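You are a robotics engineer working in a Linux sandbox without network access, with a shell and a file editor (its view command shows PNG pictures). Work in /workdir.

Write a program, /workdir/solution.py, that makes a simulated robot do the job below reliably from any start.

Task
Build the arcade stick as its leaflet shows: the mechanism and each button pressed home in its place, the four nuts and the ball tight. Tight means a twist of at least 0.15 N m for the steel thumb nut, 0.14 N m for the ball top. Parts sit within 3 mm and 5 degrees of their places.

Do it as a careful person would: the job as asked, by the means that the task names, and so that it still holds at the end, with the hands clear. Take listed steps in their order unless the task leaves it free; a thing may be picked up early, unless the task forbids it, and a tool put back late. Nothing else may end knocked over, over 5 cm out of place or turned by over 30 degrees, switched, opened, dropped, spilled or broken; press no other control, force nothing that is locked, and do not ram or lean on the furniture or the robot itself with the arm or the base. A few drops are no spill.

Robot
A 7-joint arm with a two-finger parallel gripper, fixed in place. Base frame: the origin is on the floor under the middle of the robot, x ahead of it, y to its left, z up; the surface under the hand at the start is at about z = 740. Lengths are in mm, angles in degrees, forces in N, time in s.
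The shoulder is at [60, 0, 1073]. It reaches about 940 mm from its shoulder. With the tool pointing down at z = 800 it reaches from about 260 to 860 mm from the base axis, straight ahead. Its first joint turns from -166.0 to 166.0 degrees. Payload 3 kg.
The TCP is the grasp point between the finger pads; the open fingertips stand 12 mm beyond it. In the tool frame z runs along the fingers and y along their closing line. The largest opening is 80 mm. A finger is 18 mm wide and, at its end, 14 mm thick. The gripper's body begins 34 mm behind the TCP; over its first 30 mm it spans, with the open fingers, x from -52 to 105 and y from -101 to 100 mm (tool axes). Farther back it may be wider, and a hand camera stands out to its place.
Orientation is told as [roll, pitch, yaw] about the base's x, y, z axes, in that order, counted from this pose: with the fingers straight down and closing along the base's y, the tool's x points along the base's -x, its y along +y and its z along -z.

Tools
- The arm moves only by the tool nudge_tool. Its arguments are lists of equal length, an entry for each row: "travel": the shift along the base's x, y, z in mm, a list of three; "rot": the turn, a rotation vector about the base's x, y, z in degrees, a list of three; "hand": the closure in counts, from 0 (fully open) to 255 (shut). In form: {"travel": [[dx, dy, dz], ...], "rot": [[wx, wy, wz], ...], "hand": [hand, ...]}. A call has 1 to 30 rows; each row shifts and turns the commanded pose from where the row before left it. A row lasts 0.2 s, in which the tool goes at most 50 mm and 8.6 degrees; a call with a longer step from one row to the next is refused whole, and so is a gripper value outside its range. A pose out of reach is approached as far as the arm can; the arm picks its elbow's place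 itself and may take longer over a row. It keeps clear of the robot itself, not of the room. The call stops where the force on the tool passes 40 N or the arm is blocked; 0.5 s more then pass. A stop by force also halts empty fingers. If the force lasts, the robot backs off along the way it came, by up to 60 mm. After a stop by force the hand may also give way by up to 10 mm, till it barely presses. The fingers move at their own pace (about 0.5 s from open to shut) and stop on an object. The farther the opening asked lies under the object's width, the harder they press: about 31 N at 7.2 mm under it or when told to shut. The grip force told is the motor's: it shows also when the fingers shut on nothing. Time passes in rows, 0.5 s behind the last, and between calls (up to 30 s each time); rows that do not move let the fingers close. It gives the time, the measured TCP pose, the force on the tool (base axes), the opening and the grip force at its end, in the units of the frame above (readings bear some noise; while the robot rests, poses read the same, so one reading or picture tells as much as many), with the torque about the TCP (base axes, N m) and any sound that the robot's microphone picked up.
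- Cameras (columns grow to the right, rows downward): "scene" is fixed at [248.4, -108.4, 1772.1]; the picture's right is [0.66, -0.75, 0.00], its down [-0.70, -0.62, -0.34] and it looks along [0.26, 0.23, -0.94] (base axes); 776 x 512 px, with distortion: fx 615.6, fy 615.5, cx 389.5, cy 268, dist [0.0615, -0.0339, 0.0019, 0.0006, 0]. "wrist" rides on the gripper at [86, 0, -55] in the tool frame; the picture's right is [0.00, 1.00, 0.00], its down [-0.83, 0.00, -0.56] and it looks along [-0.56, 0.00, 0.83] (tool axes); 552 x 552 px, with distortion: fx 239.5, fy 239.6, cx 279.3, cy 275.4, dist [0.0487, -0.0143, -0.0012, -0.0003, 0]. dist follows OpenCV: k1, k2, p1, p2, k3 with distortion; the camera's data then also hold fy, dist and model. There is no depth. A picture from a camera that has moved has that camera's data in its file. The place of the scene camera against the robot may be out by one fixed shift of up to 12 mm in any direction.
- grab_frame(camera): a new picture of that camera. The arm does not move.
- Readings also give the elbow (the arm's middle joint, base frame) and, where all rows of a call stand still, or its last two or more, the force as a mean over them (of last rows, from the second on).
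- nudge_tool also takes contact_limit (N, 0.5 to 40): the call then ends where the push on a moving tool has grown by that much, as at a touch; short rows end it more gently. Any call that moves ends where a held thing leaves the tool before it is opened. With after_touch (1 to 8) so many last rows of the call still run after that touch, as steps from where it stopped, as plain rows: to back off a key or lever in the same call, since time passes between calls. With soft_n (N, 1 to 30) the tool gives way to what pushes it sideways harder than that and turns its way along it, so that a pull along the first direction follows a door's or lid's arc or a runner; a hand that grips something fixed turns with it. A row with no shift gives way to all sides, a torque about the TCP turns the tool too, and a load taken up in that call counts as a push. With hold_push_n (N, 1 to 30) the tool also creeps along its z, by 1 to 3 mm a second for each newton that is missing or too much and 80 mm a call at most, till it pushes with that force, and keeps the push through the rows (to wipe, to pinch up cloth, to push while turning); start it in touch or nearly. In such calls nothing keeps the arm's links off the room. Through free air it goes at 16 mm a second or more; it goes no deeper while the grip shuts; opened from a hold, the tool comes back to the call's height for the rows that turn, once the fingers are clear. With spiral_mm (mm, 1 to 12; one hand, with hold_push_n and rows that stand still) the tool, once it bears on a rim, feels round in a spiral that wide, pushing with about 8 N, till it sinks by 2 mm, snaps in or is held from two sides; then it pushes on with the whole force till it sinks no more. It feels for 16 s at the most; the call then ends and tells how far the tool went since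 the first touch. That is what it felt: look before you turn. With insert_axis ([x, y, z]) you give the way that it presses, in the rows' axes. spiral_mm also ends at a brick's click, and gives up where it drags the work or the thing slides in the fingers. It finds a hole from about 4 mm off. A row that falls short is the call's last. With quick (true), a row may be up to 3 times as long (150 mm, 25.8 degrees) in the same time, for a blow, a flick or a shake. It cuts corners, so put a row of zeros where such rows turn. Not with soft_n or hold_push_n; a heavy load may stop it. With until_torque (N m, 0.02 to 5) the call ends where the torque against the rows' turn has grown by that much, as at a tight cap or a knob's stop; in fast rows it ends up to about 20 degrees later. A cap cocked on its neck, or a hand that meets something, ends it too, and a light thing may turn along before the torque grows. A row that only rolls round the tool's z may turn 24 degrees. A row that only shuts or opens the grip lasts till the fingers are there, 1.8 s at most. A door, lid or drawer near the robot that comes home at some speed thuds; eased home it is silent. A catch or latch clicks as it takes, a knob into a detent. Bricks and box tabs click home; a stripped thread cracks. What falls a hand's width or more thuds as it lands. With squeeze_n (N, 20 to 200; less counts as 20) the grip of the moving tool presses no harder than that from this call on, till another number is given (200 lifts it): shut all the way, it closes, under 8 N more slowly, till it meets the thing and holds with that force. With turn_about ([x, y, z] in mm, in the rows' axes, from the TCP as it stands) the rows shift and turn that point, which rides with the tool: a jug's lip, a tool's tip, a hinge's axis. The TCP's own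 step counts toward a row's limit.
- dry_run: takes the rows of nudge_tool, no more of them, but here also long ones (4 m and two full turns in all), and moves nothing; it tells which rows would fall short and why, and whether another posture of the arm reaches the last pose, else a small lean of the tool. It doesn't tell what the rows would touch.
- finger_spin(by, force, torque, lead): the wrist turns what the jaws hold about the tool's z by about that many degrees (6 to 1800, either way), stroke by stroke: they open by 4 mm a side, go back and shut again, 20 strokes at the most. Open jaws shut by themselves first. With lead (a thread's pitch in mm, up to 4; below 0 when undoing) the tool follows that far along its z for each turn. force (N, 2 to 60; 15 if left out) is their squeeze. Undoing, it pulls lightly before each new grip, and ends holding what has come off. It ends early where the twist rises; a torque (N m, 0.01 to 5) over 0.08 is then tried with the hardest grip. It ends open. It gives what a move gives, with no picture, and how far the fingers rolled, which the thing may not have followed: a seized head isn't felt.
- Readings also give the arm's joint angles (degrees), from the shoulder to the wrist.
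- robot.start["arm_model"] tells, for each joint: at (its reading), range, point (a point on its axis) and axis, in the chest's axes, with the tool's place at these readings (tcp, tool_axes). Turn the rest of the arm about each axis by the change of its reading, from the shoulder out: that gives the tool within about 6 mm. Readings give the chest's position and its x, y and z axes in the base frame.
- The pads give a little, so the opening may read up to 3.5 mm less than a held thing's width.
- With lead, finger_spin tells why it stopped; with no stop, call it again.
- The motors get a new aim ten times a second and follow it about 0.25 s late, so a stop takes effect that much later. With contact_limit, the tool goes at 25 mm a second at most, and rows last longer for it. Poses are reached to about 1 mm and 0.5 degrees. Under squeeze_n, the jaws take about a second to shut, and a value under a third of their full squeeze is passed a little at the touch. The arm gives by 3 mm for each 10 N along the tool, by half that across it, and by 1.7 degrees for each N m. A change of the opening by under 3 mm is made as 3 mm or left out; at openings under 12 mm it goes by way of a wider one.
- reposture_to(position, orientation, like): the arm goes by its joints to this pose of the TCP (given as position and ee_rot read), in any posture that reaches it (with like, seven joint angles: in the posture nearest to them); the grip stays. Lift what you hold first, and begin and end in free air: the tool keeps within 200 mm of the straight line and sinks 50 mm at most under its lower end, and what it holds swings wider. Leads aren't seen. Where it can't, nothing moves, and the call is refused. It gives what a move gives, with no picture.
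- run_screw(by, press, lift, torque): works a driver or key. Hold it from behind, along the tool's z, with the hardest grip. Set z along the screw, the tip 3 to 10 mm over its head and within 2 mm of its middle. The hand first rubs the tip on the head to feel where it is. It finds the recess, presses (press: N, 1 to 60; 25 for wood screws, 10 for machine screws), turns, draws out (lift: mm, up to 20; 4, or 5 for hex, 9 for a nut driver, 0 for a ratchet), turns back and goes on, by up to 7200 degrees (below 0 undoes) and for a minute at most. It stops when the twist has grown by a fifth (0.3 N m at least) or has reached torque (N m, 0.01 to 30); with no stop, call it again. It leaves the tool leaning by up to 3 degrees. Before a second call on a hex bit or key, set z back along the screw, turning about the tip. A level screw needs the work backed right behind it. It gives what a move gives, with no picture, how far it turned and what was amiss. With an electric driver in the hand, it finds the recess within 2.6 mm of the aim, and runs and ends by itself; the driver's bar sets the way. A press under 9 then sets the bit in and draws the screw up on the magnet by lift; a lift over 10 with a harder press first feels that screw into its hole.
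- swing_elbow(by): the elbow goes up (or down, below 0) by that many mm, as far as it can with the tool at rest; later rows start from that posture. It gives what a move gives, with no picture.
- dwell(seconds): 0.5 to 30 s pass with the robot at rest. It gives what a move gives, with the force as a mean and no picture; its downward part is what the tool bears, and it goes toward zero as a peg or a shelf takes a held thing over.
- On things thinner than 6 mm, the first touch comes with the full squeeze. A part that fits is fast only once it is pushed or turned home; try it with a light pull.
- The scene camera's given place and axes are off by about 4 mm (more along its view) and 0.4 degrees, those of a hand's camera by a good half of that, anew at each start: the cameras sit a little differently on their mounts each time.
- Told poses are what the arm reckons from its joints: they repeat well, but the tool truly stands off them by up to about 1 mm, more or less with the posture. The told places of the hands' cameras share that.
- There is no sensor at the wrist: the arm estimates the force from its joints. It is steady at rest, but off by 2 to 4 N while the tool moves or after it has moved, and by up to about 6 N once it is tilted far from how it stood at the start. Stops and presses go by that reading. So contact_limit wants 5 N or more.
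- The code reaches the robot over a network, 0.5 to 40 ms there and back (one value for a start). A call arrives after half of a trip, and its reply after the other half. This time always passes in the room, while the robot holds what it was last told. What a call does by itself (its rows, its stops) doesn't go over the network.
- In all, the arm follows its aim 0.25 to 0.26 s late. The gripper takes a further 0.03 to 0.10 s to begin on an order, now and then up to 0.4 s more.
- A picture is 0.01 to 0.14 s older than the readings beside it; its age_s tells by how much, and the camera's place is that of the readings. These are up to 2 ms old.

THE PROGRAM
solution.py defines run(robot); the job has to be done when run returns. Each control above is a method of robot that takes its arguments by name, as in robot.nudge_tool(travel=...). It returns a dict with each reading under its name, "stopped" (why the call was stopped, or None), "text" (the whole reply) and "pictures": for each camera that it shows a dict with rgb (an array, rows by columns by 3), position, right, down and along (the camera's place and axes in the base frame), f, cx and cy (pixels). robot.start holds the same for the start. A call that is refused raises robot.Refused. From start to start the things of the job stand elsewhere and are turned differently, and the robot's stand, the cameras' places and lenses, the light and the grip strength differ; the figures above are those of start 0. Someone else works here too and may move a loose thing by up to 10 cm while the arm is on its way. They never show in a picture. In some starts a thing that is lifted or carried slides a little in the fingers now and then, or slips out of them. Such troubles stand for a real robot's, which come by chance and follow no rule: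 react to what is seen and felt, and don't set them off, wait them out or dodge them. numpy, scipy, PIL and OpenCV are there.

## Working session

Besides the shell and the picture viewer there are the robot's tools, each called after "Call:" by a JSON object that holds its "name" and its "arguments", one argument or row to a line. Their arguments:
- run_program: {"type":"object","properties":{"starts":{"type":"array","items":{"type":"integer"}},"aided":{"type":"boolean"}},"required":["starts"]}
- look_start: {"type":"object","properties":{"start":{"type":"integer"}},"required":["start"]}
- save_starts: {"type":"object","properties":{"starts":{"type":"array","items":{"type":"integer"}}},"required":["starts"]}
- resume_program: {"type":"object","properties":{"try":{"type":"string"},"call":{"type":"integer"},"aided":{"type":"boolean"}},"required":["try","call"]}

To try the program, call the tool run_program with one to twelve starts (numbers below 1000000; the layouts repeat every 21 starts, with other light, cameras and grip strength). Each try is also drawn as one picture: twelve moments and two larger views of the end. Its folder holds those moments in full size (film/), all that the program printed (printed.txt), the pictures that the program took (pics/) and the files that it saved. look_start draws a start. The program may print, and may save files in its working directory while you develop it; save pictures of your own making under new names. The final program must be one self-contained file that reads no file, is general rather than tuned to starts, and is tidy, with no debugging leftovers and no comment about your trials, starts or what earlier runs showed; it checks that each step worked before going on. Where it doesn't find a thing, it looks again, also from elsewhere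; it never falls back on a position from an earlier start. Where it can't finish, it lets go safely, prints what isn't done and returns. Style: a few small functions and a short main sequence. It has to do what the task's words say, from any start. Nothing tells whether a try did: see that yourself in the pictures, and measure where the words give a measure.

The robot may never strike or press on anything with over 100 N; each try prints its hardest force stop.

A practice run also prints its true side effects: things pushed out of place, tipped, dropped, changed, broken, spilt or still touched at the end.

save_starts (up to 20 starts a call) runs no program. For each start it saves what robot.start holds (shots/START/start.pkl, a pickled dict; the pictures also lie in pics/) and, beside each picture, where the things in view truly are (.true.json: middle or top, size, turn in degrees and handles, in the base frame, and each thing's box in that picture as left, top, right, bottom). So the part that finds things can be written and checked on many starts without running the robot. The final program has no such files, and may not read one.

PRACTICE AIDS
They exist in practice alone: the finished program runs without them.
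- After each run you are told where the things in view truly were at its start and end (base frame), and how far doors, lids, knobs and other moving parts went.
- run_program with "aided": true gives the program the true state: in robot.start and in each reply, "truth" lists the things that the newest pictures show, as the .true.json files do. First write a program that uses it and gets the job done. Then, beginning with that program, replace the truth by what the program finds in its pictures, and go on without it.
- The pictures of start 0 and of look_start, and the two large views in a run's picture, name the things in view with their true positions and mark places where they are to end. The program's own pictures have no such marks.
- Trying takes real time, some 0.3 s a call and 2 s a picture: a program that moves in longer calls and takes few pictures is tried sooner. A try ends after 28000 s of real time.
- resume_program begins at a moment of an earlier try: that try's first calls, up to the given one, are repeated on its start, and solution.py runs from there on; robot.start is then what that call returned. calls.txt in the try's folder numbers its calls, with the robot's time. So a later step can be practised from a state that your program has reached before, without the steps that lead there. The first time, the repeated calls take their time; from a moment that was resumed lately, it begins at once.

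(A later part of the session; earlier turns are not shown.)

```bash
cd /workdir; cat dev/src/50_bench.py dev/src/60_finding.py dev/src/99_dev.py; cat dev/rec.py dev/build.sh
```

```text
Thing = namedtuple("Thing", "part place")


class Bench:
    """The arm at the kit, with what it knows of the parts: loose, in the hand, built in, and still wanted."""

    def __init__(self, robot):
        self.robot, self.arm, self.mount = robot, Arm(robot), np.zeros(6)
        self.loose, self.held, self.built, self.wanted = [], None, [], [step.part for step in STEPS]
        self.leaflet = block(-20, 254, 280, 100, 310, lean=0.45)     # all the room it may take, till it is measured
        self.taken_at = None    # the pose at which the held part was gripped
        self.placed = []        # the part that was let go at its seat, till it is known to be home
        self.shunned = []       # the poses at which something went wrong
        self.astray = []        # pairs of a part and a point near which it may have fallen
        self.mistaken = []      # the things that a close look did not bear out

    def look(self, frame=Place([0, 0, 0])):
        picture, tool = self.robot.grab_frame(camera="wrist")["pictures"]["wrist"], tool_place(self.arm.pose)
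        return View(picture, self.arm.table @ frame, self.mount, (frame.inverse() @ tool, self.arm.width))

    def structure(self):
        return FIXTURES + [self.leaflet] + [b for thing in self.built + self.placed for b in thing.part.blocks(thing.place)]

    def floors(self):
        return GROUND + [thing.part.blocks(thing.place)[0] for thing in self.built if thing.part is PANEL]

    def ground(self, points, margin=0.0):
        floors = np.array(self.floors())
        return np.where(beside(np.atleast_2d(points), floors) < margin, floors[:, 4:5], 0).max(0)

    def obstacles(self, without=None):
        return self.structure() + [b for thing in self.loose if thing is not without for b in thing.part.blocks(thing.place)]

    def clearance(self, pose, width, blocks, load=None):
        """The room that the hand, its fingers and its load have at this pose, even if the load swings down."""
        tool = tool_place(pose)
        places = [tool @ load.place, (tool @ load.place).tilted_to(0, tool.point)] if load else []
        return gaps(np.vstack([tool.at(HAND), tool.at(finger_points(width)), *[p.at(load.part.body) for p in places]]), blocks).min()

    def mishaps_near(self, pose):
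        return sum(np.linalg.norm((pose - other)[:2]) < 25 and np.abs(wrap(pose - other)[3:]).max() < 20 for other in self.shunned)

    def reaches(self, pose):
        room, wrist = self.arm.reach(self.arm.unwound(pose))
        aside = WALL - max(tool_place(pose).at(HAND)[:, 0].max() + 12, wrist[0] + 75)
        return room > 3 and aside > 0 and gaps(wrist[None], GROUND + self.obstacles())[0] > 75

    def free_above(self, pose, room):
        """The lowest pose over this one that leaves the hand and its load so much room."""
        blocks = GROUND + self.obstacles()
        poses = (raised(pose, rise) for rise in range(0, 300, 5))
        return next((p for p in poses if self.clearance(p, self.arm.width, blocks, self.held) > room), raised(pose, 300))

    def crossing(self, *poses):
        """The poses, raised to the least height at which the hand gets along them."""
        blocks = GROUND + self.obstacles() + [STRAYS] * int(np.linalg.norm((poses[-1] - poses[0])[:2]) > 40)
        way = np.vstack([np.linspace(a, b, int(max(np.linalg.norm((b - a)[:2]) / 15, np.abs(b - a)[3:].max() / 8)) + 2)
                         for a, b in zip(poses, poses[1:])])
        height = way[:, 2].max()
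        for pose in way:
            while self.clearance(raised(pose, height - pose[2]), self.arm.width, blocks, self.held) < 10 and height < 500:
                height += 8
        return [raised(pose, height - pose[2]) for pose in poses]

    def turn_towards(self, goal):
        """Takes the hand, upright, over the goal if it reaches there; swivels it to the goal's yaw and the usual posture."""
        arm, start = self.arm, self.arm.pose
        spot = next((pose[:3] for pose in (goal, start) if np.abs(pose[3:5]).max() < 5
                     or self.reaches(pose_at(pose[:3] + 60 * UP, arm.easy_yaw(pose)))), None)
        if spot is None:
            return
        spot = np.minimum(spot, [WALL - 135, np.inf, np.inf])
        before, after = (pose_at(spot, arm.easy_yaw(spot) + np.clip(pose[5] - arm.easy_yaw(pose), -158, 158))
                         for pose in (start, goal))
        swivel = abs(after[5] - before[5]) > 50 or start[0] > WALL - 135
        above_start, before, after = self.crossing(start, before if swivel else after, after)
        self.go(above_start, before)
        angle, stray = arm.drift(after)
        if angle > 12:
            log('   stray', round(stray)) if stray > 10 else None
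            if stray > 3:
                self.go(self.free_above(arm.pose, 10 + 1.5 * stray))
            arm.swivel(raised(after, arm.pose[2] - after[2]))

    def travel(self, goal):
        """Up, across and down to the goal, no higher than the things in the way demand."""
        arm, goal = self.arm, self.arm.unwound(goal)
        if np.linalg.norm((goal - arm.pose)[:2]) > 40 or np.abs(goal - arm.pose)[3:].max() > 20:
            self.turn_towards(goal)
        self.go(*self.crossing(arm.pose, goal), goal)
        if not arm.is_at(goal):
            arm.settle(goal)
        if not arm.is_at(goal):
            self.shunned.append(goal)
            raise OutOfReach("a pose was out of reach")

    def go(self, *poses):
        if np.abs(np.array(poses) - self.arm.pose).max() > 1 and not self.arm.move(*poses):
            raise Failed(f"a move was stopped: {self.arm.reply['stopped']}")

    def viewpoint(self, point, yaw, height):
        """A free pose above the point, drawn towards the robot where the arm is too short; None if there is none."""
        blocks, inward = GROUND + self.obstacles(), unit((self.arm.table.inverse().point - point) * [1, 1, 0])
        for pull in (0, 25, 50, 75, 100, 130):
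            for rise in (0, 15, 30, 45, 60, 80):
                pose = pose_at(point + pull * inward + (height + rise) * UP, yaw)
                if self.clearance(pose, 80, blocks) > 12:
                    break
            if self.reaches(pose) and self.clearance(pose, 80, blocks) > 12:
                return pose
        return None

    def look_from(self, poses):
        views = []
        for pose in poses:
            if pose is not None:
                with suppress(OutOfReach):
                    self.travel(pose)
                views.append(self.look())
        return views

    def look_round(self, point, height, without=None, turns=(0, 180), skew=0.0, back=0.0):
        """Pictures of a point from several sides, with as little as possible in the way. The hand may stand back."""
        blocks, options = self.obstacles(without), []
        middle = self.arm.easy_yaw(point) - 45 + skew
        for offset in (-90, -60, -120, -30, -150, 0):
            poses = [self.viewpoint(point - back * heading(yaw), yaw, height) for yaw in np.add(turns, middle + offset)]
            lines = [stations(point, tool_place(pose).at([86, 0, -55]), 8.0) for pose in poses if pose is not None]
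            options.append((sum(100 + min(12, gaps(line[2:], blocks).min()) for line in lines), poses))
            if options[-1][0] >= 112 * len(turns):
                break
        poses = [self.arm.unwound(pose) for pose in max(options, key=lambda option: option[0])[1] if pose is not None]
        poses.sort(key=lambda pose: pose[5] * np.sign(middle - self.arm.pose[5] + 1e-6))
        if not poses:
            raise OutOfReach("there is no place from which to look")
        return self.look_from(poses)

    def lay_frame(self, place):
        self.arm.origin, self.arm.angle = self.arm.table.at(place.point * [1, 1, 0]), self.arm.angle + place.yaw


def glimpse_kit(bench):
    """Lays the frame roughly on the kit, as the scene camera shows it; moves the arm aside if that fails."""
    arm = bench.arm
    for swing in (0, -40, 80, -120):
        pose = arm.pose
        arm.move(*[np.r_[turn(angle * UP) @ pose[:3], pose[3:] + [0, 0, angle]] for angle in np.linspace(0, swing, 4)[1:]])
        views = [View(bench.robot.grab_frame(camera="scene")["pictures"]["scene"], arm.table), bench.look()]
        place, = search(KIT, views[:1], [Place([250, 0, 0], axes) for axes in attitudes(0, 8)], 800, 32)
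        place, = search(KIT, views, [Place(place.point, turn((place.yaw + a) * UP)) for a in range(-8, 9)], 48, 6)
        if rough_match(KIT, views, place, np.zeros((1, 3)), 1)[0] > 0.25:
            return bench.lay_frame(place)
    raise Failed("the kit is not to be seen")


def fit_mount(views, height):
    """The case's place, its match, and the camera's mount; starts from a guess of how high the case seems to stand."""
    for view in views:
        view.set_mount(np.zeros(6))
    seen = np.array([search(CASE, [view], [Place(height * UP)], 18, 1.5)[0].point for view in views])
    place = Place(seen.mean(0) * [1, 1, 0])
    mount = np.r_[np.mean([(place.point - point) @ view.camera.axes for point, view in zip(seen, views)], axis=0), 0, 0, 0]
    for reach in (3.0, 2.0, 1.2, 1.0, 1.0):
        for view in views:
            view.set_mount(mount)
        place, match, change = fit(CASE, views, place, (5, 5, 0, 0, 0, 2, 3, 3, 3, 0.5, 0.5, 0.5), (reach,))
        mount = mount + change
    return place, match, mount


def measure_leaflet(bench, views, case):
    """Notes where the leaflet stands, which leans back behind the case."""
    place, = search(LEAFLET, views, [case @ Place([-20, 170, 0], turn([64, 0, 0]))], 90, 4)
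    place, match, _ = fit(LEAFLET, views, place, (4, 4, 0, 0, 0, 1.5), (5.0, 3.0, 2.0, 1.2))
    place = case.inverse() @ place
    log('leaflet', round(match, 2), place.point, round(place.yaw, 1))
    if match > 0.55:
        bench.leaflet = block(*(place.point + 96 * heading(place.yaw + 90))[:2], 213, 100, 310, place.yaw, lean=0.45)


def measure_kit(bench):
    """Lays the frame exactly on the case, and learns from the case's rim how the hand's camera sits."""
    for yaw in (90, 30, 150):
        views = bench.look_from([bench.viewpoint(np.zeros(3), yaw, 250)])
        place, = search(CASE, views, [Place([0, 0, 0], turn(angle * UP)) for angle in range(-8, 9)], 72, 4)
        place, match, _ = fit(CASE, views, place, (9, 9, 0, 0, 0, 3))
        if match > 0.5:
            bench.lay_frame(place)
            break
    else:
        raise Failed("the case is not to be seen")
    yaws = bench.arm.easy_yaw(np.zeros(3)) // 90 * 90 + np.array([-90, 0, 90, 180])
    views = bench.look_from([bench.viewpoint(np.zeros(3), yaw, 125 if yaw % 180 else 195) for yaw in yaws])
    place, match, mount = max((fit_mount(views, height) for height in range(-9, 10, 3)), key=lambda result: result[1])
    log('mount match', round(match, 2))
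    if match < 0.6:
        raise Failed("the case could not be measured")
    bench.mount = mount
    measure_leaflet(bench, views, place)
    bench.lay_frame(place)


def follow_case(bench, shape, place):
    """Shifts the frame after the case, which creeps as it is worked on, by a look at something fixed to it."""
    radius = np.hypot(*shape.edges[:, :2].T).max()
    views = bench.look_round(place.at(UP * shape.edges[:, 2].mean()), 45 + 0.6 * radius)
    seen, = search(shape, views, [Place(rise * UP) @ place for rise in (-1, 0, 1)], 8, 0.8)
    seen, match, _ = fit(shape, views, seen, (1.5, 1.5, 1, 0, 0, 0.7 * (radius > 50)))
    log('  follow', round(match, 2), seen.point - place.point, round(wrap(seen.yaw - place.yaw), 2))
    if match > 0.68:
        bench.lay_frame(seen @ place.inverse())


def showing(bench, views, point, count=3):
    """The nearest of the views that show the point."""
    blocks = bench.structure()
    views = [view for view in views if view.free[view.cells(view.project(point))]
             and gaps(stations(point, view.camera.point, 6.0)[2:], blocks).min() > 0]
    return sorted(views, key=lambda view: np.linalg.norm(view.camera.point - point))[:count]


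def colour_map(bench, views, part, covers):
    """The table from above, at the part's height: its points, how far they show the part's colour, and which of
    them are seen at all. The covers, and what they hide, are left out."""
    x, y = np.meshgrid(np.arange(-540, 640, 3.0), np.arange(FRONT, 330, 3.0))
    points = np.c_[x.ravel(), y.ravel(), x.ravel()]
    points[:, 2] = np.maximum(bench.ground(points), part.perch or 0) + min(0.55 * part.height, 30)
    shades = [SHADES.index(colour) for colour in [part.colour] + ["jet"] * (part.colour == "black")]     # jet shows on dark ground
    total, weights = 0.0, 1e-12
    for view in views:
        cells, rays = view.cells(view.project(points)), view.camera.point - points
        weight = view.free[cells] / np.square(rays).sum(1) ** 1.5
        weight *= points[:, 1] - rays[:, 1] * points[:, 2] / rays[:, 2] > FRONT
        for cover in covers:
            for height in (MAT, cover[4]):
                weight *= beside(points + rays * (height - points[:, 2:]) / rays[:, 2:], [cover])[0] > 2
        total, weights = total + weight * view.shades[cells][:, shades].mean(1), weights + weight
    known = (weights > 1e-9) & (beside(points, [bench.leaflet])[0] > 8)
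    return points.reshape(*x.shape, 3), np.float32(known * total / weights).reshape(x.shape), np.float32(known).reshape(x.shape)


def blobs(bench, views, part, covers):
    """The points at which there is a patch of the part's colour and size, the clearest first."""
    points, shade, known = colour_map(bench, views, part, covers)
    size = np.clip(0.5 * part.radius, 6, 60 if part is PANEL else 14) / 3
    inner, outer = (cv2.GaussianBlur(shade, (0, 0), blur) / (cv2.GaussianBlur(known, (0, 0), blur) + 0.2)
                    for blur in (size, 2.2 * size))
    response = inner - outer
    peaks = (response == cv2.dilate(response, np.ones((9, 9)))) & (response > 0.03)
    return (point for point in points[peaks][np.argsort(-response[peaks])] if showing(bench, views, point))


def flat_votes(view, centre, ways):
    """For each way that the ball's flat may face: how far the dents in the ball's outline speak for it."""
    towards, near = unit(view.camera.point - centre), 17.5 / np.linalg.norm(view.camera.point - centre)
    outward = turn(np.arange(0, 360, 5)[:, None] * towards) @ unit(np.cross(towards, [1, 0, 0]))
    tangents, outward = np.cross(towards, outward), np.sqrt(1 - near ** 2) * outward + near * towards
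    found, normals, clearness = view.find_edges(centre + 17.5 * outward, tangents, 2.5)
    whole, inside = view.project(centre + 17.5 * outward), view.project(centre + 16.5 * outward)
    dent = np.nan_to_num(clearness) * ((found - whole) * normals).sum(1) / ((inside - whole) * normals).sum(1)
    closeness = np.maximum(ways @ outward.T, 0.1)
    nearest = closeness.max(1, keepdims=True)
    cut = np.maximum(0, 17.5 - 17.5 * np.cos(np.maximum(0, 0.483 - np.arccos(nearest))) * nearest / closeness)
    return (cut * (2 * np.clip(dent - np.median(dent), -0.3, 2.5) - cut)).sum(1)


def hole_votes(view, centre, ways):
    """For each way that the ball's flat may face: how far a dark hole in a red rim speaks for it."""
    aside = unit(np.cross(ways, [0.6, 0.8, 0]))
    rim = np.array([x * aside + y * np.cross(ways, aside) for x, y, _ in map(heading, range(0, 360, 45))])
    hole, around = (view.cells(view.project(centre + 15.5 * ways + offset)) for offset in (0, 6 * rim))
    shade = view.image[hole][:, 0] / (np.median(view.image[around][..., 0], axis=0) + 1)
    facing = ways @ unit(view.camera.point - centre) > 0.35
    return facing * view.free[around].min(0) * 15 * np.clip(4 - 5.5 * shade, -0.5, 1.5)


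def turned_ball(views, place, lift):
    """The ball's place, turned by its hole or its flat. It stands 2 mm lower on the flat than in any other way,
    so the less lift it shows, the more it takes to believe that it is not upright."""
    ways = np.array([turn(137.508 * k * UP) @ [np.sqrt(1 - z * z), 0, z] for k, z in enumerate(np.linspace(-0.84, 1, 1850))])
    centres = [fit(BALL.shape, [view], place, (2, 2, 2), (2.0, 1.0))[0].at([0, 0, 15.5]) for view in views]
    votes = sum(flat_votes(view, centre, ways) + hole_votes(view, centre, ways) for view, centre in zip(views, centres))
    best = votes.max()
    log('   ball votes', round(best, 1), round(lift, 1))
    axis = -unit(ways[votes >= best - 0.1 * abs(best)].mean(0)) if best > 24 - 14 * lift else UP
    return Place(place.at([0, 0, 15.5]) - 15.5 * axis, Rotation.align_vectors(axis, UP)[0].as_matrix())


def supports(bench, part, point):
    """The heights on which a part may rest there."""
    return {bench.ground(point, margin)[0] for margin in (-8, 8)} | ({part.perch} - {None})


def hover(bench, part, place):
    """How far the part's lowest point is over the nearest height on which it may rest; below 0 where it is under it."""
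    lowest = place.at(part.body)[:, 2].min()
    return min((lowest - height for height in supports(bench, part, place.at(part.middle))), key=abs)


def judged(bench, part, views, place, slack):
    """The part fitted to the pictures from a rough place, and how well it then matches them and the ground."""
    place, match, _ = fit(part.shape, views, place, slack)
    unlikely = 0.04 * np.clip(abs(hover(bench, part, place) - 0.5) - 1, 0, 1.5)
    return Thing(part, place), (2 * match + stands_out(part.shape, views, place)) / 3 - unlikely


def locate(bench, part, views, point, span, guesses=()):
    """The likeliest ways in which a part rests with its middle near the point, with their matches; the best first."""
    places = [part.resting(axes, point, height) for axes in part.rests for height in supports(bench, part, point)]
    step, fits = max(2.0, span / 7), []
    places = search(part.shape, views, [*places, *guesses], span, step, None)
    best_by_tilt = {round(place.tilt / 20): place for place in places[::-1]}
    for place in dict.fromkeys([*places[:3], *best_by_tilt.values()]):
        if step > 3:
            turned = [place.moved(np.r_[0, 0, 0, 0, 0, angle], place.at(part.middle)) for angle in (-6, -3, 0, 3, 6)]
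            place, = search(part.shape, views, turned, 1.5 * step, step / 4)
        fits.append(judged(bench, part, views, place, (4, 4, 1.5, 2, 2, 4)))
    return sorted(fits, key=lambda result: -result[1])


def propped(bench, thing, views):
    """The thing at any height and tilt near its own, as where it has fallen on something, and its match."""
    part, place = thing
    for step in (12, 12, 6, 3):
        turns = np.array(list(product((-step, 0, step), repeat=3))) * min(1, 55 / part.radius)
        turned = [place.moved(np.r_[0, 0, 0, vector], place.at(part.middle)) for vector in turns]
        place, = search(part.shape, views, turned, step, step / 4, along=(0, 1, 2))
    thing, match = judged(bench, part, views, place, (3, 3, 3, 4, 4, 4))
    return thing, match - 0.04      # with so much freedom, anything matches a little better


def tumbled(bench, part, views, point):
    """The part as it may have come to rest near the point after a fall, leaning any way, and its match."""
    angle, step = min(20, 1100 / part.radius), np.clip(part.radius / 7, 3, 8)
    leans = [np.eye(3)] + [turn(share * angle * heading(side)) for share in (1, 2) for side in range(0, 360, 60 // share)]
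    places = [part.resting(lean @ axes, point, height) for lean in leans for axes in part.rests[::len(part.rests) // 30 + 1]
              for height in supports(bench, part, point)]
    guesses = search(part.shape, views, places, 6 * step, step, 5)
    return max((propped(bench, Thing(part, place), views) for place in guesses), key=lambda result: result[1])


def overlap(one, other):
    """Whether two things would take up the same room."""
    return any(beside(a.place.at([a.part.middle]), b.part.blocks(b.place)).min() < 3 for a, b in ((one, other), (other, one)))


def has_room(bench, thing):
    """Whether the thing is neither a picture on the leaflet nor one of the parts that are built in."""
    return (gaps(thing.place.at([thing.part.middle]), [bench.leaflet])[0] > 0
            and not any(overlap(thing, other) for other in bench.built if not other.part.yaws))


def candidates(bench, views, part, covers, leads):
    """Where the part may lie, with the matches: at so many patches of its colour, and where it has gone astray."""
    patches = list(islice(blobs(bench, views, part, covers), leads))
    astray = [point for other, point in bench.astray if other is part and showing(bench, views, point)]
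    found = [locate(bench, part, showing(bench, views, point), point, 8 + 0.45 * part.radius)[0] for point in patches]
    found += [tumbled(bench, part, showing(bench, views, point), point) for point in astray + patches[:5 * bool(astray)]]
    return [(thing, match - 0.05 * sum(other.part is part and overlap(thing, other) for other in bench.mistaken))
            for thing, match in found]


def sort_out(bench, views, parts, covers, leads):
    """Finds the parts in the views, following up so many false leads. Where several would fit in one place,
    they are dealt out so that they match best as a whole."""
    colours = Counter(part.colour for part in parts + [thing.part for thing in bench.built])
    found = [result for part in dict.fromkeys(parts) for result in candidates(bench, views, part, covers, colours[part.colour] + leads)]
    found.sort(key=lambda result: -result[1])
    FOUND.extend(found)
    gains, picks = np.zeros((len(parts), len(found))), {}
    for (thing, match), (row, part) in product(found, enumerate(parts)):
        if part is thing.part and match > 0.64 and has_room(bench, thing):
            spot = next(i for i, (other, _) in enumerate(found) if overlap(thing, other))
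            if (row, spot) not in picks:
                picks[row, spot], gains[row, spot] = thing, match - 0.64
    return [picks[pair] for pair in zip(*linear_sum_assignment(-gains)) if pair in picks]


def stock_in(bench, views, closely):
    """The wanted parts in the views. Unless it is looking closely, it passes over the open case and the loose panel."""
    panels = sort_out(bench, views, [part for part in bench.wanted if part is PANEL], [block(0, 0, 130, 85, RIM)], 3)
    covers = [block(0, 0, 130, 85, RIM), *[PANEL.blocks(thing.place)[0] for thing in panels]] if PANEL in bench.wanted else []
    others = [part for part in bench.wanted if part is not PANEL]
    return panels + sort_out(bench, views, others, [] if closely else covers, 12 if closely else 3)


def take_stock(bench, doubt=0):
    """Looks the table over for all parts that are still wanted; from more sides, and closer, in doubt or if some don't show."""
    views = [view for x, y in ((-290, -50), (0, -30), (330, 0)) for view in bench.look_round(np.array([x, y, 80.0]), 150)]
    bench.loose = stock_in(bench, views, False)
    log('stock', len(bench.loose), 'missing', [p.name for p in Counter(bench.wanted) - Counter(t.part for t in bench.loose)])
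    if doubt or len(bench.loose) < len(bench.wanted):
        for x, y in ((430, -110), (400, 110), (140, 70), (-140, 70), (-380, 80), (-380, -130), (-120, -130), (150, -130)):
            with suppress(OutOfReach):
                views += bench.look_round(np.array([x, y, 50.0]), 130, skew=40 - 55 * doubt)
        bench.loose = stock_in(bench, views, True)
        log('stock2', len(bench.loose), 'missing', [p.name for p in Counter(bench.wanted) - Counter(t.part for t in bench.loose)])


def rested(bench, thing, views):
    """The thing at the tilt and height at which it must be if it lies freely, where it shows about those."""
    part, place = thing
    tilt = min({Place([0, 0, 0], axes).tilt for axes in part.rests}, key=lambda rest: abs(rest - place.tilt))
    if part is BALL:
        place = turned_ball(views, place, hover(bench, part, place.tilted_to(0, place.at([0, 0, 15.5]))))
    elif abs(tilt - place.tilt) < (2 if part.yaws else 6):
        place = fit(part.shape, views, place.tilted_to(tilt, place.at(part.middle)), (2, 2, 2, 0, 0, 3), (1.2, 1.0))[0]
    gap = hover(bench, part, place)
    if abs(gap) < 2.5:
        place = Place(-gap * UP) @ place
    if part.reversible and place.tilt > 120:
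        place = place @ Place(part.height * UP, turn([180, 0, 0]))
    return Thing(part, place)


def examine(bench, thing, doubt):
    """The loose thing as it shows from close by, or None. With more doubt, it is seen from other sides."""
    part, point = thing.part, thing.place.at(thing.part.middle)
    views = bench.look_round(point, 58 + 0.55 * part.radius, thing, skew=15 * doubt)
    fits = locate(bench, part, views, point, 12, [thing.place])
    seen, match = fits[0]
    if match < part.sure + 0.1:
        seen, match = max([fits[0], *[propped(bench, other, views) for other, _ in fits[:3]]], key=lambda result: result[1])
    log('  examine', part.name, round(fits[0][1], 2), round(match, 2), len(views), show(seen.place), seen.place.at(part.middle) - point)
    rival = {BALL: BUTTONS["red"], BUTTONS["red"]: BALL}.get(part)
    if match < part.sure - 0.04 * doubt or rival in bench.wanted and locate(bench, rival, views, point, 12)[0][1] > match:
        bench.mistaken.append(thing)
        return None
    if part is BALL:    # its hole shows only from low down
        point = seen.place.at(part.middle)
        bench.arm.open(60)
        views = bench.look_round(point, 35, thing, (0, 90, 180, 270), skew=15 * doubt, back=44)
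        seen = locate(bench, part, views, point, 12, [seen.place])[0][0]
    seen = rested(bench, seen, views)
    bench.loose = [seen if other is thing else other for other in bench.loose]
    return seen


FOUND = []
np.set_printoptions(precision=1, suppress=True, linewidth=170)
def show(p): return f'{p.point} T{p.tilt:.1f} az{bearing(p.axes[:,2]):.0f} yaw{p.yaw:.1f}'
def extra(a):
    return ' | '.join(l[:70] for l in a.reply['text'].split('\n') if l.split(':')[0] not in ('t','position','ee_rot','contact_force','moment','width','finger_force','joint angles','elbow','chest position','chest axes','stops so far') and not l.startswith('joints allow') and 'mean' not in l)
def log(*a):
    with open('log.txt', 'a') as f: print(*a, file=f)
def note_held(bench, what, match, old, new):
    part, truth = bench.held.part, ''
    if getattr(bench.robot, 'truth', None):
        want = (bench.arm.table @ tool_place(bench.arm.pose) @ bench.held.place).at([0, 0, part.height / 2])
        t = min(bench.robot.truth, key=lambda t: np.linalg.norm(t['centre'] - want))
        if np.linalg.norm(t['centre'] - want) < 25:
            truth = f"true {(t['centre'] - want) @ bench.arm.frame @ tool_axes(bench.arm.pose)} T{t['tilt']}/{(tool_place(bench.arm.pose) @ bench.held.place).tilt:.0f}"
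    log('   ' + what, round(match, 2), new.at(part.middle) - old.at(part.middle), np.degrees(Rotation.from_matrix(new.axes @ old.axes.T).as_rotvec()), 'w', bench.arm.width, truth)


import pickle
class Recorder:
    """dev only: keeps every wrist picture with the state in which it was taken"""
    def __init__(self, robot):
        self._robot, self.start, self.Refused, self.tag, self.n, self.bench, self.truth = robot, robot.start, robot.Refused, '', 0, None, None
    def __getattr__(self, name):
        call = getattr(self._robot, name)
        def run(**k):
            r = call(**k); self.n += 1
            if r.get('truth'): self.truth = r['truth']
            if self.bench and 'position' in r:
                a = self.bench.arm; opts = {n: v for n, v in k.items() if n not in ('travel', 'rot', 'hand', 'like', 'position', 'orientation')}
                with open('calls.log', 'a') as f: print(self.n, r['t'], name[:5], len(k.get('travel', [])), opts or '', (np.array(r['position']) - a.origin) @ a.frame, r['ee_rot'], 'w', r['width'], 'F', np.array(r['contact_force']) @ a.frame, 'M', r['moment'], (r['stopped'] or '')[:90], file=f)
            if 'heard:' in r.get('text', ''): log('   ~', name, re.findall(r'heard:.*', r['text']))
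            if name == 'grab_frame' and k['camera'] == 'wrist' and self.bench:
                a = self.bench.arm; pic = dict(r['pictures']['wrist'])
                pic['rgb'] = cv2.imencode('.png', pic['rgb'])[1]
                pic.update(tag=self.tag, call=self.n, pose=a.pose, width=a.width, origin=a.origin, angle=a.angle, truth=r.get('truth'), mount=self.bench.mount)
                B = self.bench; pic['held'] = B.held and (B.held.part.name, B.held.place.point, B.held.place.axes); pic['loose'] = [(t.part.name, t.place.point, t.place.axes) for t in B.loose]
                with open('shots.pkl', 'ab') as f: pickle.dump(pic, f)
            return r
        return run
#!/bin/bash
# usage: build.sh [test file]  (a test file overrides run)
cd /workdir; cat dev/src/*.py > solution.py; for f in "$@"; do cat $f >> solution.py; done; python3 -m py_compile solution.py
```

```bash
cd /workdir; for d in runs/045_start*; do echo == $d; grep -h '^X' $d/log.txt | grep -v nudge | grep -v remedy | grep -v state | cut -c1-130; done | head -230
```

```text
== runs/045_start0
X ready flip 0 [S] snap 267
X lower short 4.6 [0.7, -1.1, -1.3] [l] snap 300
X spin own120 [-70.4  -3.6 116.9   0.3   0.  157.6] [('joys', 801.0, 0), ('ball', 855.0, 0)] [grogrogrogrogrogro] snap 340
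X undo True [PS] snap 423
X lower deep 4.2 [-4.7, -1.6, 9.2] [l] snap 432
X spin fs4 fingers rolled: 470.0 | strokes: 11 [f] snap 488
X undo True [] snap 562
X lower cur 5.3 [-3.3, 0.2, 6.3] [l] snap 570
X spin hold240 [-70.7  -4.9 117.7  -0.1  -0.2  37.5] [('joys', 801.0, 0), ('ball', 855.0, 0)] [grogrogro] snap 600
X undo True [] snap 679
X lower short 5.0 [-1.2, 1.1, -0.2] [l] snap 686
X spin hold240 [-70.5  -4.1 117.    0.6  -0.2  37.3] [('joys', 801.0, 0), ('ball', 855.0, 0)] [grogrogro] snap 717
X undo True [] snap 792
X lower short 4.9 [-2.5, 0.4, 1.6] [l] snap 800
X spin own120 [-70.4  -4.8 114.5  -0.4   0.  157.7] [('joys', 801.0, 0), ('ball', 855.0, 0)] [grogrogrogrogrogro] snap 843
X undo True [P] pop 920
X pressed [S] snap 935
X lower deep 3.9 [-3.8, -1.6, 9.4] [l] snap 964
X spin own240 [-70.2  -4.2 116.9   0.   -0.1  37.4] [('joys', 801.0, 0), ('ball', 855.0, 0)] [grogrogro] snap 994
X undo True [] pop 1100
X pressed [S] snap 1115
X lower soft 3.8 [0.5, -0.1, 2.0] [Pl] pop 1142
X undo True [] pop 1192
X pressed [S] snap 1205
X lower cur 4.2 [1.8, -0.3, 2.2] [Pl] pop 1233
X undo True [] pop 1290
X pressed [S] snap 1304
X lower soft 4.1 [-1.0, -3.0, 2.7] [l] snap 1331
X spin own240 [-69.9  -3.6 114.8   0.1  -0.4  37.6] [('joys', 801.0, 0), ('ball', 855.0, 0)] [grogrogro] snap 1355
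X undo True [] pop 1434
== runs/045_start1
X ready flip 0 [S] snap 286
X lower deep 3.6 [0.5, -4.2, 11.1] [PlS] snap 317
X spin own240 [-69.5  -3.5 117.1   0.    0.   36.1] [('joys', 801.0, 0), ('ball', 855.0, 0)] [grogrogPrSo] snap 348
X undo True [P] pop 432
X pressed [S] snap 447
X lower cur 3.9 [0.4, -0.2, 3.0] [Pl] pop 477
X undo False [] pop 537
X undo True [] pop 553
X pressed [S] snap 567
X lower short 4.7 [-0.5, -2.9, 2.0] [l] snap 601
X spin fs4 fingers rolled: 720.0 | strokes: 6 [f] snap 639
X undo True [] pop 729
X pressed [S] snap 747
X lower deep 4.1 [-1.5, -3.3, 9.1] [l] snap 779
X spin hold240 [-69.9  -4.4 118.7   0.6  -0.3  36.4] [('joys', 801.0, 0), ('ball', 857.0, 0)] [gPro] pop 792
X undo True [] pop 878
X pressed [S] snap 895
X lower short 4.7 [-0.5, -0.6, 2.3] [l] snap 923
X spin own240flat [-70.   -4.3 117.6   0.2  -0.1  35.5] [('joys', 801.0, 0), ('ball', 855.0, 0)] [grogrogro] snap 952
X undo True [] pop 1042
X pressed [S] snap 1059
X lower cur 4.2 [-0.5, -0.1, 2.6] [Pl] pop 1090
X undo True [] pop 1145
X pressed [S] snap 1162
X lower short 4.0 [-1.3, -2.4, 1.1] [l] snap 1188
X spin fs4 heard: pop | fingers rolled: 63.0 | strokes: 3 | stopped: it has come off its thread and is still held [Pf] pop 1196
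X undo True [] pop 1275
X pressed [S] snap 1293
X lower cur 4.5 [-1.5, -1.8, 1.9] [l] snap 1322
X spin hold240 [-69.8  -4.6 117.6   0.4  -0.6  35.8] [('joys', 801.0, 0), ('ball', 857.0, 0)] [gPro] pop 1333
X undo True [] pop 1401
== runs/045_start10
X ready flip 1 [S] snap 271
X lower soft 4.4 [0.1, -2.2, 0.9] [PlS] snap 307
X spin own240 [-70.   -3.5 117.2   0.    0.1  30.5] [('joys', 801.0, 0), ('ball', 855.0, 0)] [grogroPgrSo] snap 339
X undo True [] pop 467
X pressed [S] snap 483
X lower deep 4.5 [-4.8, -0.4, 10.7] [PlS] snap 516
X spin hold240 [-70.2  -4.  117.4   0.   -0.6  30.4] [('joys', 801.0, 0), ('ball', 856.0, 0)] [groPgro] pop 537
X undo True [] pop 628
X pressed [S] snap 646
X lower deep 4.3 [-3.3, -1.7, 9.5] [l] snap 675
X spin fs4 heard: pop | fingers rolled: 63.0 | strokes: 3 | stopped: it has come off its thread and is still held [Pf] pop 687
X undo True [] pop 778
X pressed [S] snap 795
X lower cur 4.3 [0.8, -1.3, 2.7] [l] snap 825
X spin fs15 heard: pop | fingers rolled: 21.0 | strokes: 1 | stopped: it has come off its thread and is still held [Pf] pop 831
X undo True [] pop 916
X pressed [S] snap 930
X lower cur 4.2 [1.7, 1.8, 2.3] [l] snap 960
X spin own240flat [-70.1  -4.4 119.1   0.2  -0.   30.2] [('joys', 802.0, 0), ('ball', 858.0, 0)] [gPro] pop 971
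X undo True [] pop 1061
== runs/045_start12
X ready flip 1 [S] snap 291
X lower deep 4.7 [-1.5, -3.7, 9.9] [l] snap 324
X spin own240flat [-69.8  -4.  117.2   0.   -0.1  27.3] [('joys', 801.0, 0), ('ball', 855.0, 0)] [gPrSogrogro] snap 353
X undo True [PS] snap 438
X lower soft 3.1 [-1.2, -3.5, 1.6] [l] snap 446
X spin own120 [-69.8  -4.8 117.    0.2  -0.4 147.8] [('joys', 801.0, 0), ('ball', 855.0, 0)] [grogrogrogrogrogro] snap 493
X undo True [P] pop 573
X pressed [S] snap 589
X lower deep 4.3 [-2.2, -4.2, 10.9] [l] snap 623
X spin hold240 [-70.   -4.  116.9   0.   -0.4  27.5] [('joys', 801.0, 0), ('ball', 855.0, 0)] [grogrogro] snap 659
X undo True [] snap 744
X lower soft 4.1 [-0.9, -0.6, -0.2] [l] snap 750
X spin own240 [-70.1  -4.  117.1   0.1   0.2  27.5] [('joys', 801.0, 0), ('ball', 855.0, 0)] [grogrogro] snap 786
X undo True [] pop 902
X pressed [S] snap 917
X lower deep 7.6 [-3.6, -5.8, 18.9] HIGH [l] snap 945
X up [] snap 946
== runs/045_start13
X ready flip 0 [S] snap 296
X lower deep 4.2 [-4.1, -3.0, 12.6] [PlS] snap 330
X spin hold240 [-68.9  -2.9 116.8  -0.2  -0.8  37.4] [('joys', 801.0, 0), ('ball', 855.0, 0)] [grogrogro] snap 361
X undo True [] snap 447
X lower short 4.3 [-0.4, 0.3, 0.4] [l] snap 454
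X spin fs15 fingers rolled: 720.0 | strokes: 5 [f] snap 484
X undo True [] snap 558
X lower cur 5.1 [-2.7, 1.2, 4.4] [l] snap 565
X spin fs15 fingers rolled: 720.0 | strokes: 5 [f] snap 600
X undo True [] pop 717
X pressed [S] snap 738
X lower short 4.5 [0.4, 0.6, -1.3] [PlS] snap 771
X spin own240 [-70.3  -4.4 116.7  -0.   -0.3  37.8] [('joys', 801.0, 0), ('ball', 855.0, 0)] [grogrogro] snap 807
X undo True [] snap 889
X lower deep 4.3 [-3.2, -1.5, 10.1] [PlS] snap 896
X spin own240 [-69.5  -3.5 117.3   0.2   0.   37.7] [('joys', 801.0, 0), ('ball', 855.0, 0)] [grogrogro] snap 926
X undo True [] snap 1003
X lower deep 4.8 [-5.7, -2.5, 13.7] [Pl] pop 1011
X undo False [] pop 1075
X undo True [] pop 1089
X pressed [S] snap 1103
X lower short 4.5 [0.5, -0.6, 0.4] [l] snap 1130
X spin fs4 heard: pop | fingers rolled: 170.0 | strokes: 3 | stopped: it has come off its thread and is still held [Pf] pop 1141
X undo True [] pop 1215
X pressed [S] snap 1228
X lower deep 4.0 [-2.8, -2.3, 9.6] [Pl] pop 1257
X undo False [] pop 1314
X undo True [] pop 1330
X pressed [S] snap 1344
X lower deep 4.5 [-3.5, -1.7, 10.8] [l] snap 1369
X spin own240flat [-69.9  -4.3 118.7   0.    0.   37.3] [('joys', 801.0, 0), ('ball', 857.0, 0)] [gPro] pop 1379
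X undo True [] pop 1449
== runs/045_start14
X ready flip 1 [S] snap 281
X lower deep 4.0 [0.2, -0.6, 8.7] [l] snap 316
X spin fs4 fingers rolled: 700.0 | strokes: 9 [f] snap 359
X undo True [] pop 469
X pressed [S] snap 485
X lower deep 4.1 [-2.1, -0.7, 10.9] [l] snap 517
X spin fs15 heard: pop | fingers rolled: 88.0 | strokes: 2 | stopped: it has come off its thread and is still held [PfS] snap 524
X undo True [] snap 601
X lower cur 5.0 [-0.6, 2.4, 4.7] [l] snap 609
X spin own240 [-70.8  -4.8 116.1  -0.1   0.2  30.8] [('joys', 801.0, 0), ('ball', 855.0, 0)] [grogrogro] snap 647
X undo True [P] pop 728
X pressed [S] snap 744
X lower deep 4.2 [-2.5, -2.3, 10.0] [PlS] snap 780
X spin own240 [-69.1  -3.8 117.1  -0.2  -0.2  31.1] [('joys', 801.0, 0), ('ball', 855.0, 0)] [grogrogro] snap 814
X undo True [] snap 898
X lower short 4.8 [0.4, 1.7, 1.3] [l] snap 904
X spin own240flat [-70.2  -3.6 117.9   0.1   0.1  31. ] [('joys', 801.0, 0), ('ball', 855.0, 0)] [grogrogro] snap 932
X undo True [] snap 1010
== runs/045_start15
X ready flip 1 [S] snap 270
X lower cur 4.3 [-2.0, -1.4, 4.1] [PlS] snap 304
X spin own120 [-69.9  -3.7 116.9   0.   -0.3 161.4] [('joys', 801.0, 0), ('ball', 855.0, 0)] [grogrogrogrogrogro] snap 349
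X undo True [] snap 437
X lower soft 4.9 [-1.4, -0.3, 4.3] [l] snap 446
X spin own240flat [-69.9  -3.9 117.4  -0.1   0.4  41.2] [('joys', 801.0, 0), ('ball', 855.0, 0)] [grogrogro] snap 477
X undo True [P] pop 558
X pressed [S] snap 573
X lower soft 4.1 [0.0, -2.2, 4.7] [l] snap 604
X spin own240flat [-70.1  -4.2 117.8  -0.1   0.   41.3] [('joys', 801.0, 0), ('ball', 855.0, 0)] [grogrogro] snap 638
X undo True [] snap 716
X lower cur 4.6 [-2.4, 1.7, 3.9] [l] snap 723
X spin hold240 [-69.9  -4.3 117.    0.8  -0.2  41.5] [('joys', 801.0, 0), ('ball', 855.0, 0)] [grogrogro] snap 757
X undo True [P] pop 848
X pressed [S] snap 863
X lower cur 3.9 [0.2, -0.4, 3.5] [l] snap 893
X spin own240 [-70.5  -4.2 116.4  -0.2  -0.1  41.3] [('joys', 801.0, 0), ('ball', 855.0, 0)] [gPrSogrogro] snap 924
X undo True [P] pop 1009
== runs/045_start17
X ready flip 0 [S] snap 283
X lower deep 4.5 [-1.8, -2.9, 9.8] [PlS] snap 315
X spin fs4 fingers rolled: 531.0 | strokes: 9 [f] snap 359
X undo True [] snap 446
X lower deep 3.9 [-3.2, -3.5, 10.0] [PlS] snap 454
X spin own240flat [-69.7  -4.4 118.9  -0.1   0.2  26.8] [('joys', 802.0, 0), ('ball', 858.0, 0)] [gPro] pop 466
X undo True [] pop 549
X pressed [S] snap 564
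X lower short 4.3 [-0.8, -2.4, 1.1] [PlS] snap 597
X spin fs15 fingers rolled: 720.0 | strokes: 6 [f] snap 641
X undo True [P] pop 715
X pressed [S] snap 730
X lower cur 4.0 [-0.6, -1.8, 4.0] [Pl] pop 762
X undo True [] pop 826
X pressed [S] snap 843
X lower soft 4.5 [-2.6, -2.5, 4.0] [l] snap 874
X spin fs4 heard: pop | fingers rolled: 591.0 | strokes: 8 [Pf] pop 921
X undo True [] pop 1004
X pressed [S] snap 1019
X lower short 5.7 [-0.7, -0.9, 1.0] HIGH [l] snap 1052
X up [] snap 1053
X lower deep 3.9 [0.1, -2.9, 9.6] [Pl] pop 1087
X undo True [] pop 1139
X pressed [S] snap 1155
X lower deep 4.3 [-1.8, -4.2, 11.8] [l] snap 1182
X spin fs15 heard: pop | fingers rolled: 530.0 | strokes: 4 | stopped: it has come off its thread and is still held [Pf] pop 1202
X undo True [] pop 1277
X pressed [S] snap 1293
X lower deep 4.5 [-3.9, -5.3, 10.2] [l] snap 1320
X spin own240 [-70.7  -4.1 118.    0.1   0.4  26.7] [('joys', 801.0, 0), ('ball', 857.0, 0)] [gPro] pop 1330
X undo True [] pop 1399
== runs/045_start2
X ready flip 1 [S] snap 279
X lower short 5.7 [1.0, -1.8, 0.3] HIGH [l] snap 399
X up [] snap 401
X lower deep 4.3 [-3.5, -3.3, 10.2] [l] snap 439
X spin fs15 heard: pop | fingers rolled: 111.0 | strokes: 2 | stopped: it has come off its thread and is still held [PfS] snap 448
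X undo True [] snap 523
X lower deep 6.4 [-5.4, -3.6, 12.9] HIGH [l] snap 529
X up [] snap 531
X lower deep 4.2 [-3.1, -4.2, 10.2] [l] snap 567
X spin own120 [-70.2  -3.3 117.2   0.    0.  159.9] [('joys', 801.0, 0), ('ball', 855.0, 0)] [grogrogrogrogrogro] snap 618
X undo True [] snap 702
X lower deep 5.4 [-6.1, -3.4, 10.3] HIGH [l] snap 710
X up [] snap 711
X lower short 4.3 [-1.7, -0.8, 1.1] [l] snap 752
X spin hold240 [-69.8  -3.7 116.8   0.1  -0.4  39.6] [('joys', 801.0, 0), ('ball', 855.0, 0)] [grogrogro] snap 782
X undo True [] snap 866
X lower short 4.8 [1.2, 0.1, 2.0] [l] snap 874
X spin fs4 fingers rolled: 417.0 | strokes: 10 [f] snap 923
X undo True [] snap 1003
== runs/045_start7
X ready flip 0 [S] snap 299
X lower deep 4.5 [-1.6, -2.9, 8.4] [PlS] snap 333
X spin own120 [-70.7  -3.6 117.1   0.2  -0.3 147.4] [('joys', 801.0, 0), ('ball', 855.0, 0)] [grogrogrogrogrogro] snap 389
X undo True [] pop 493
```

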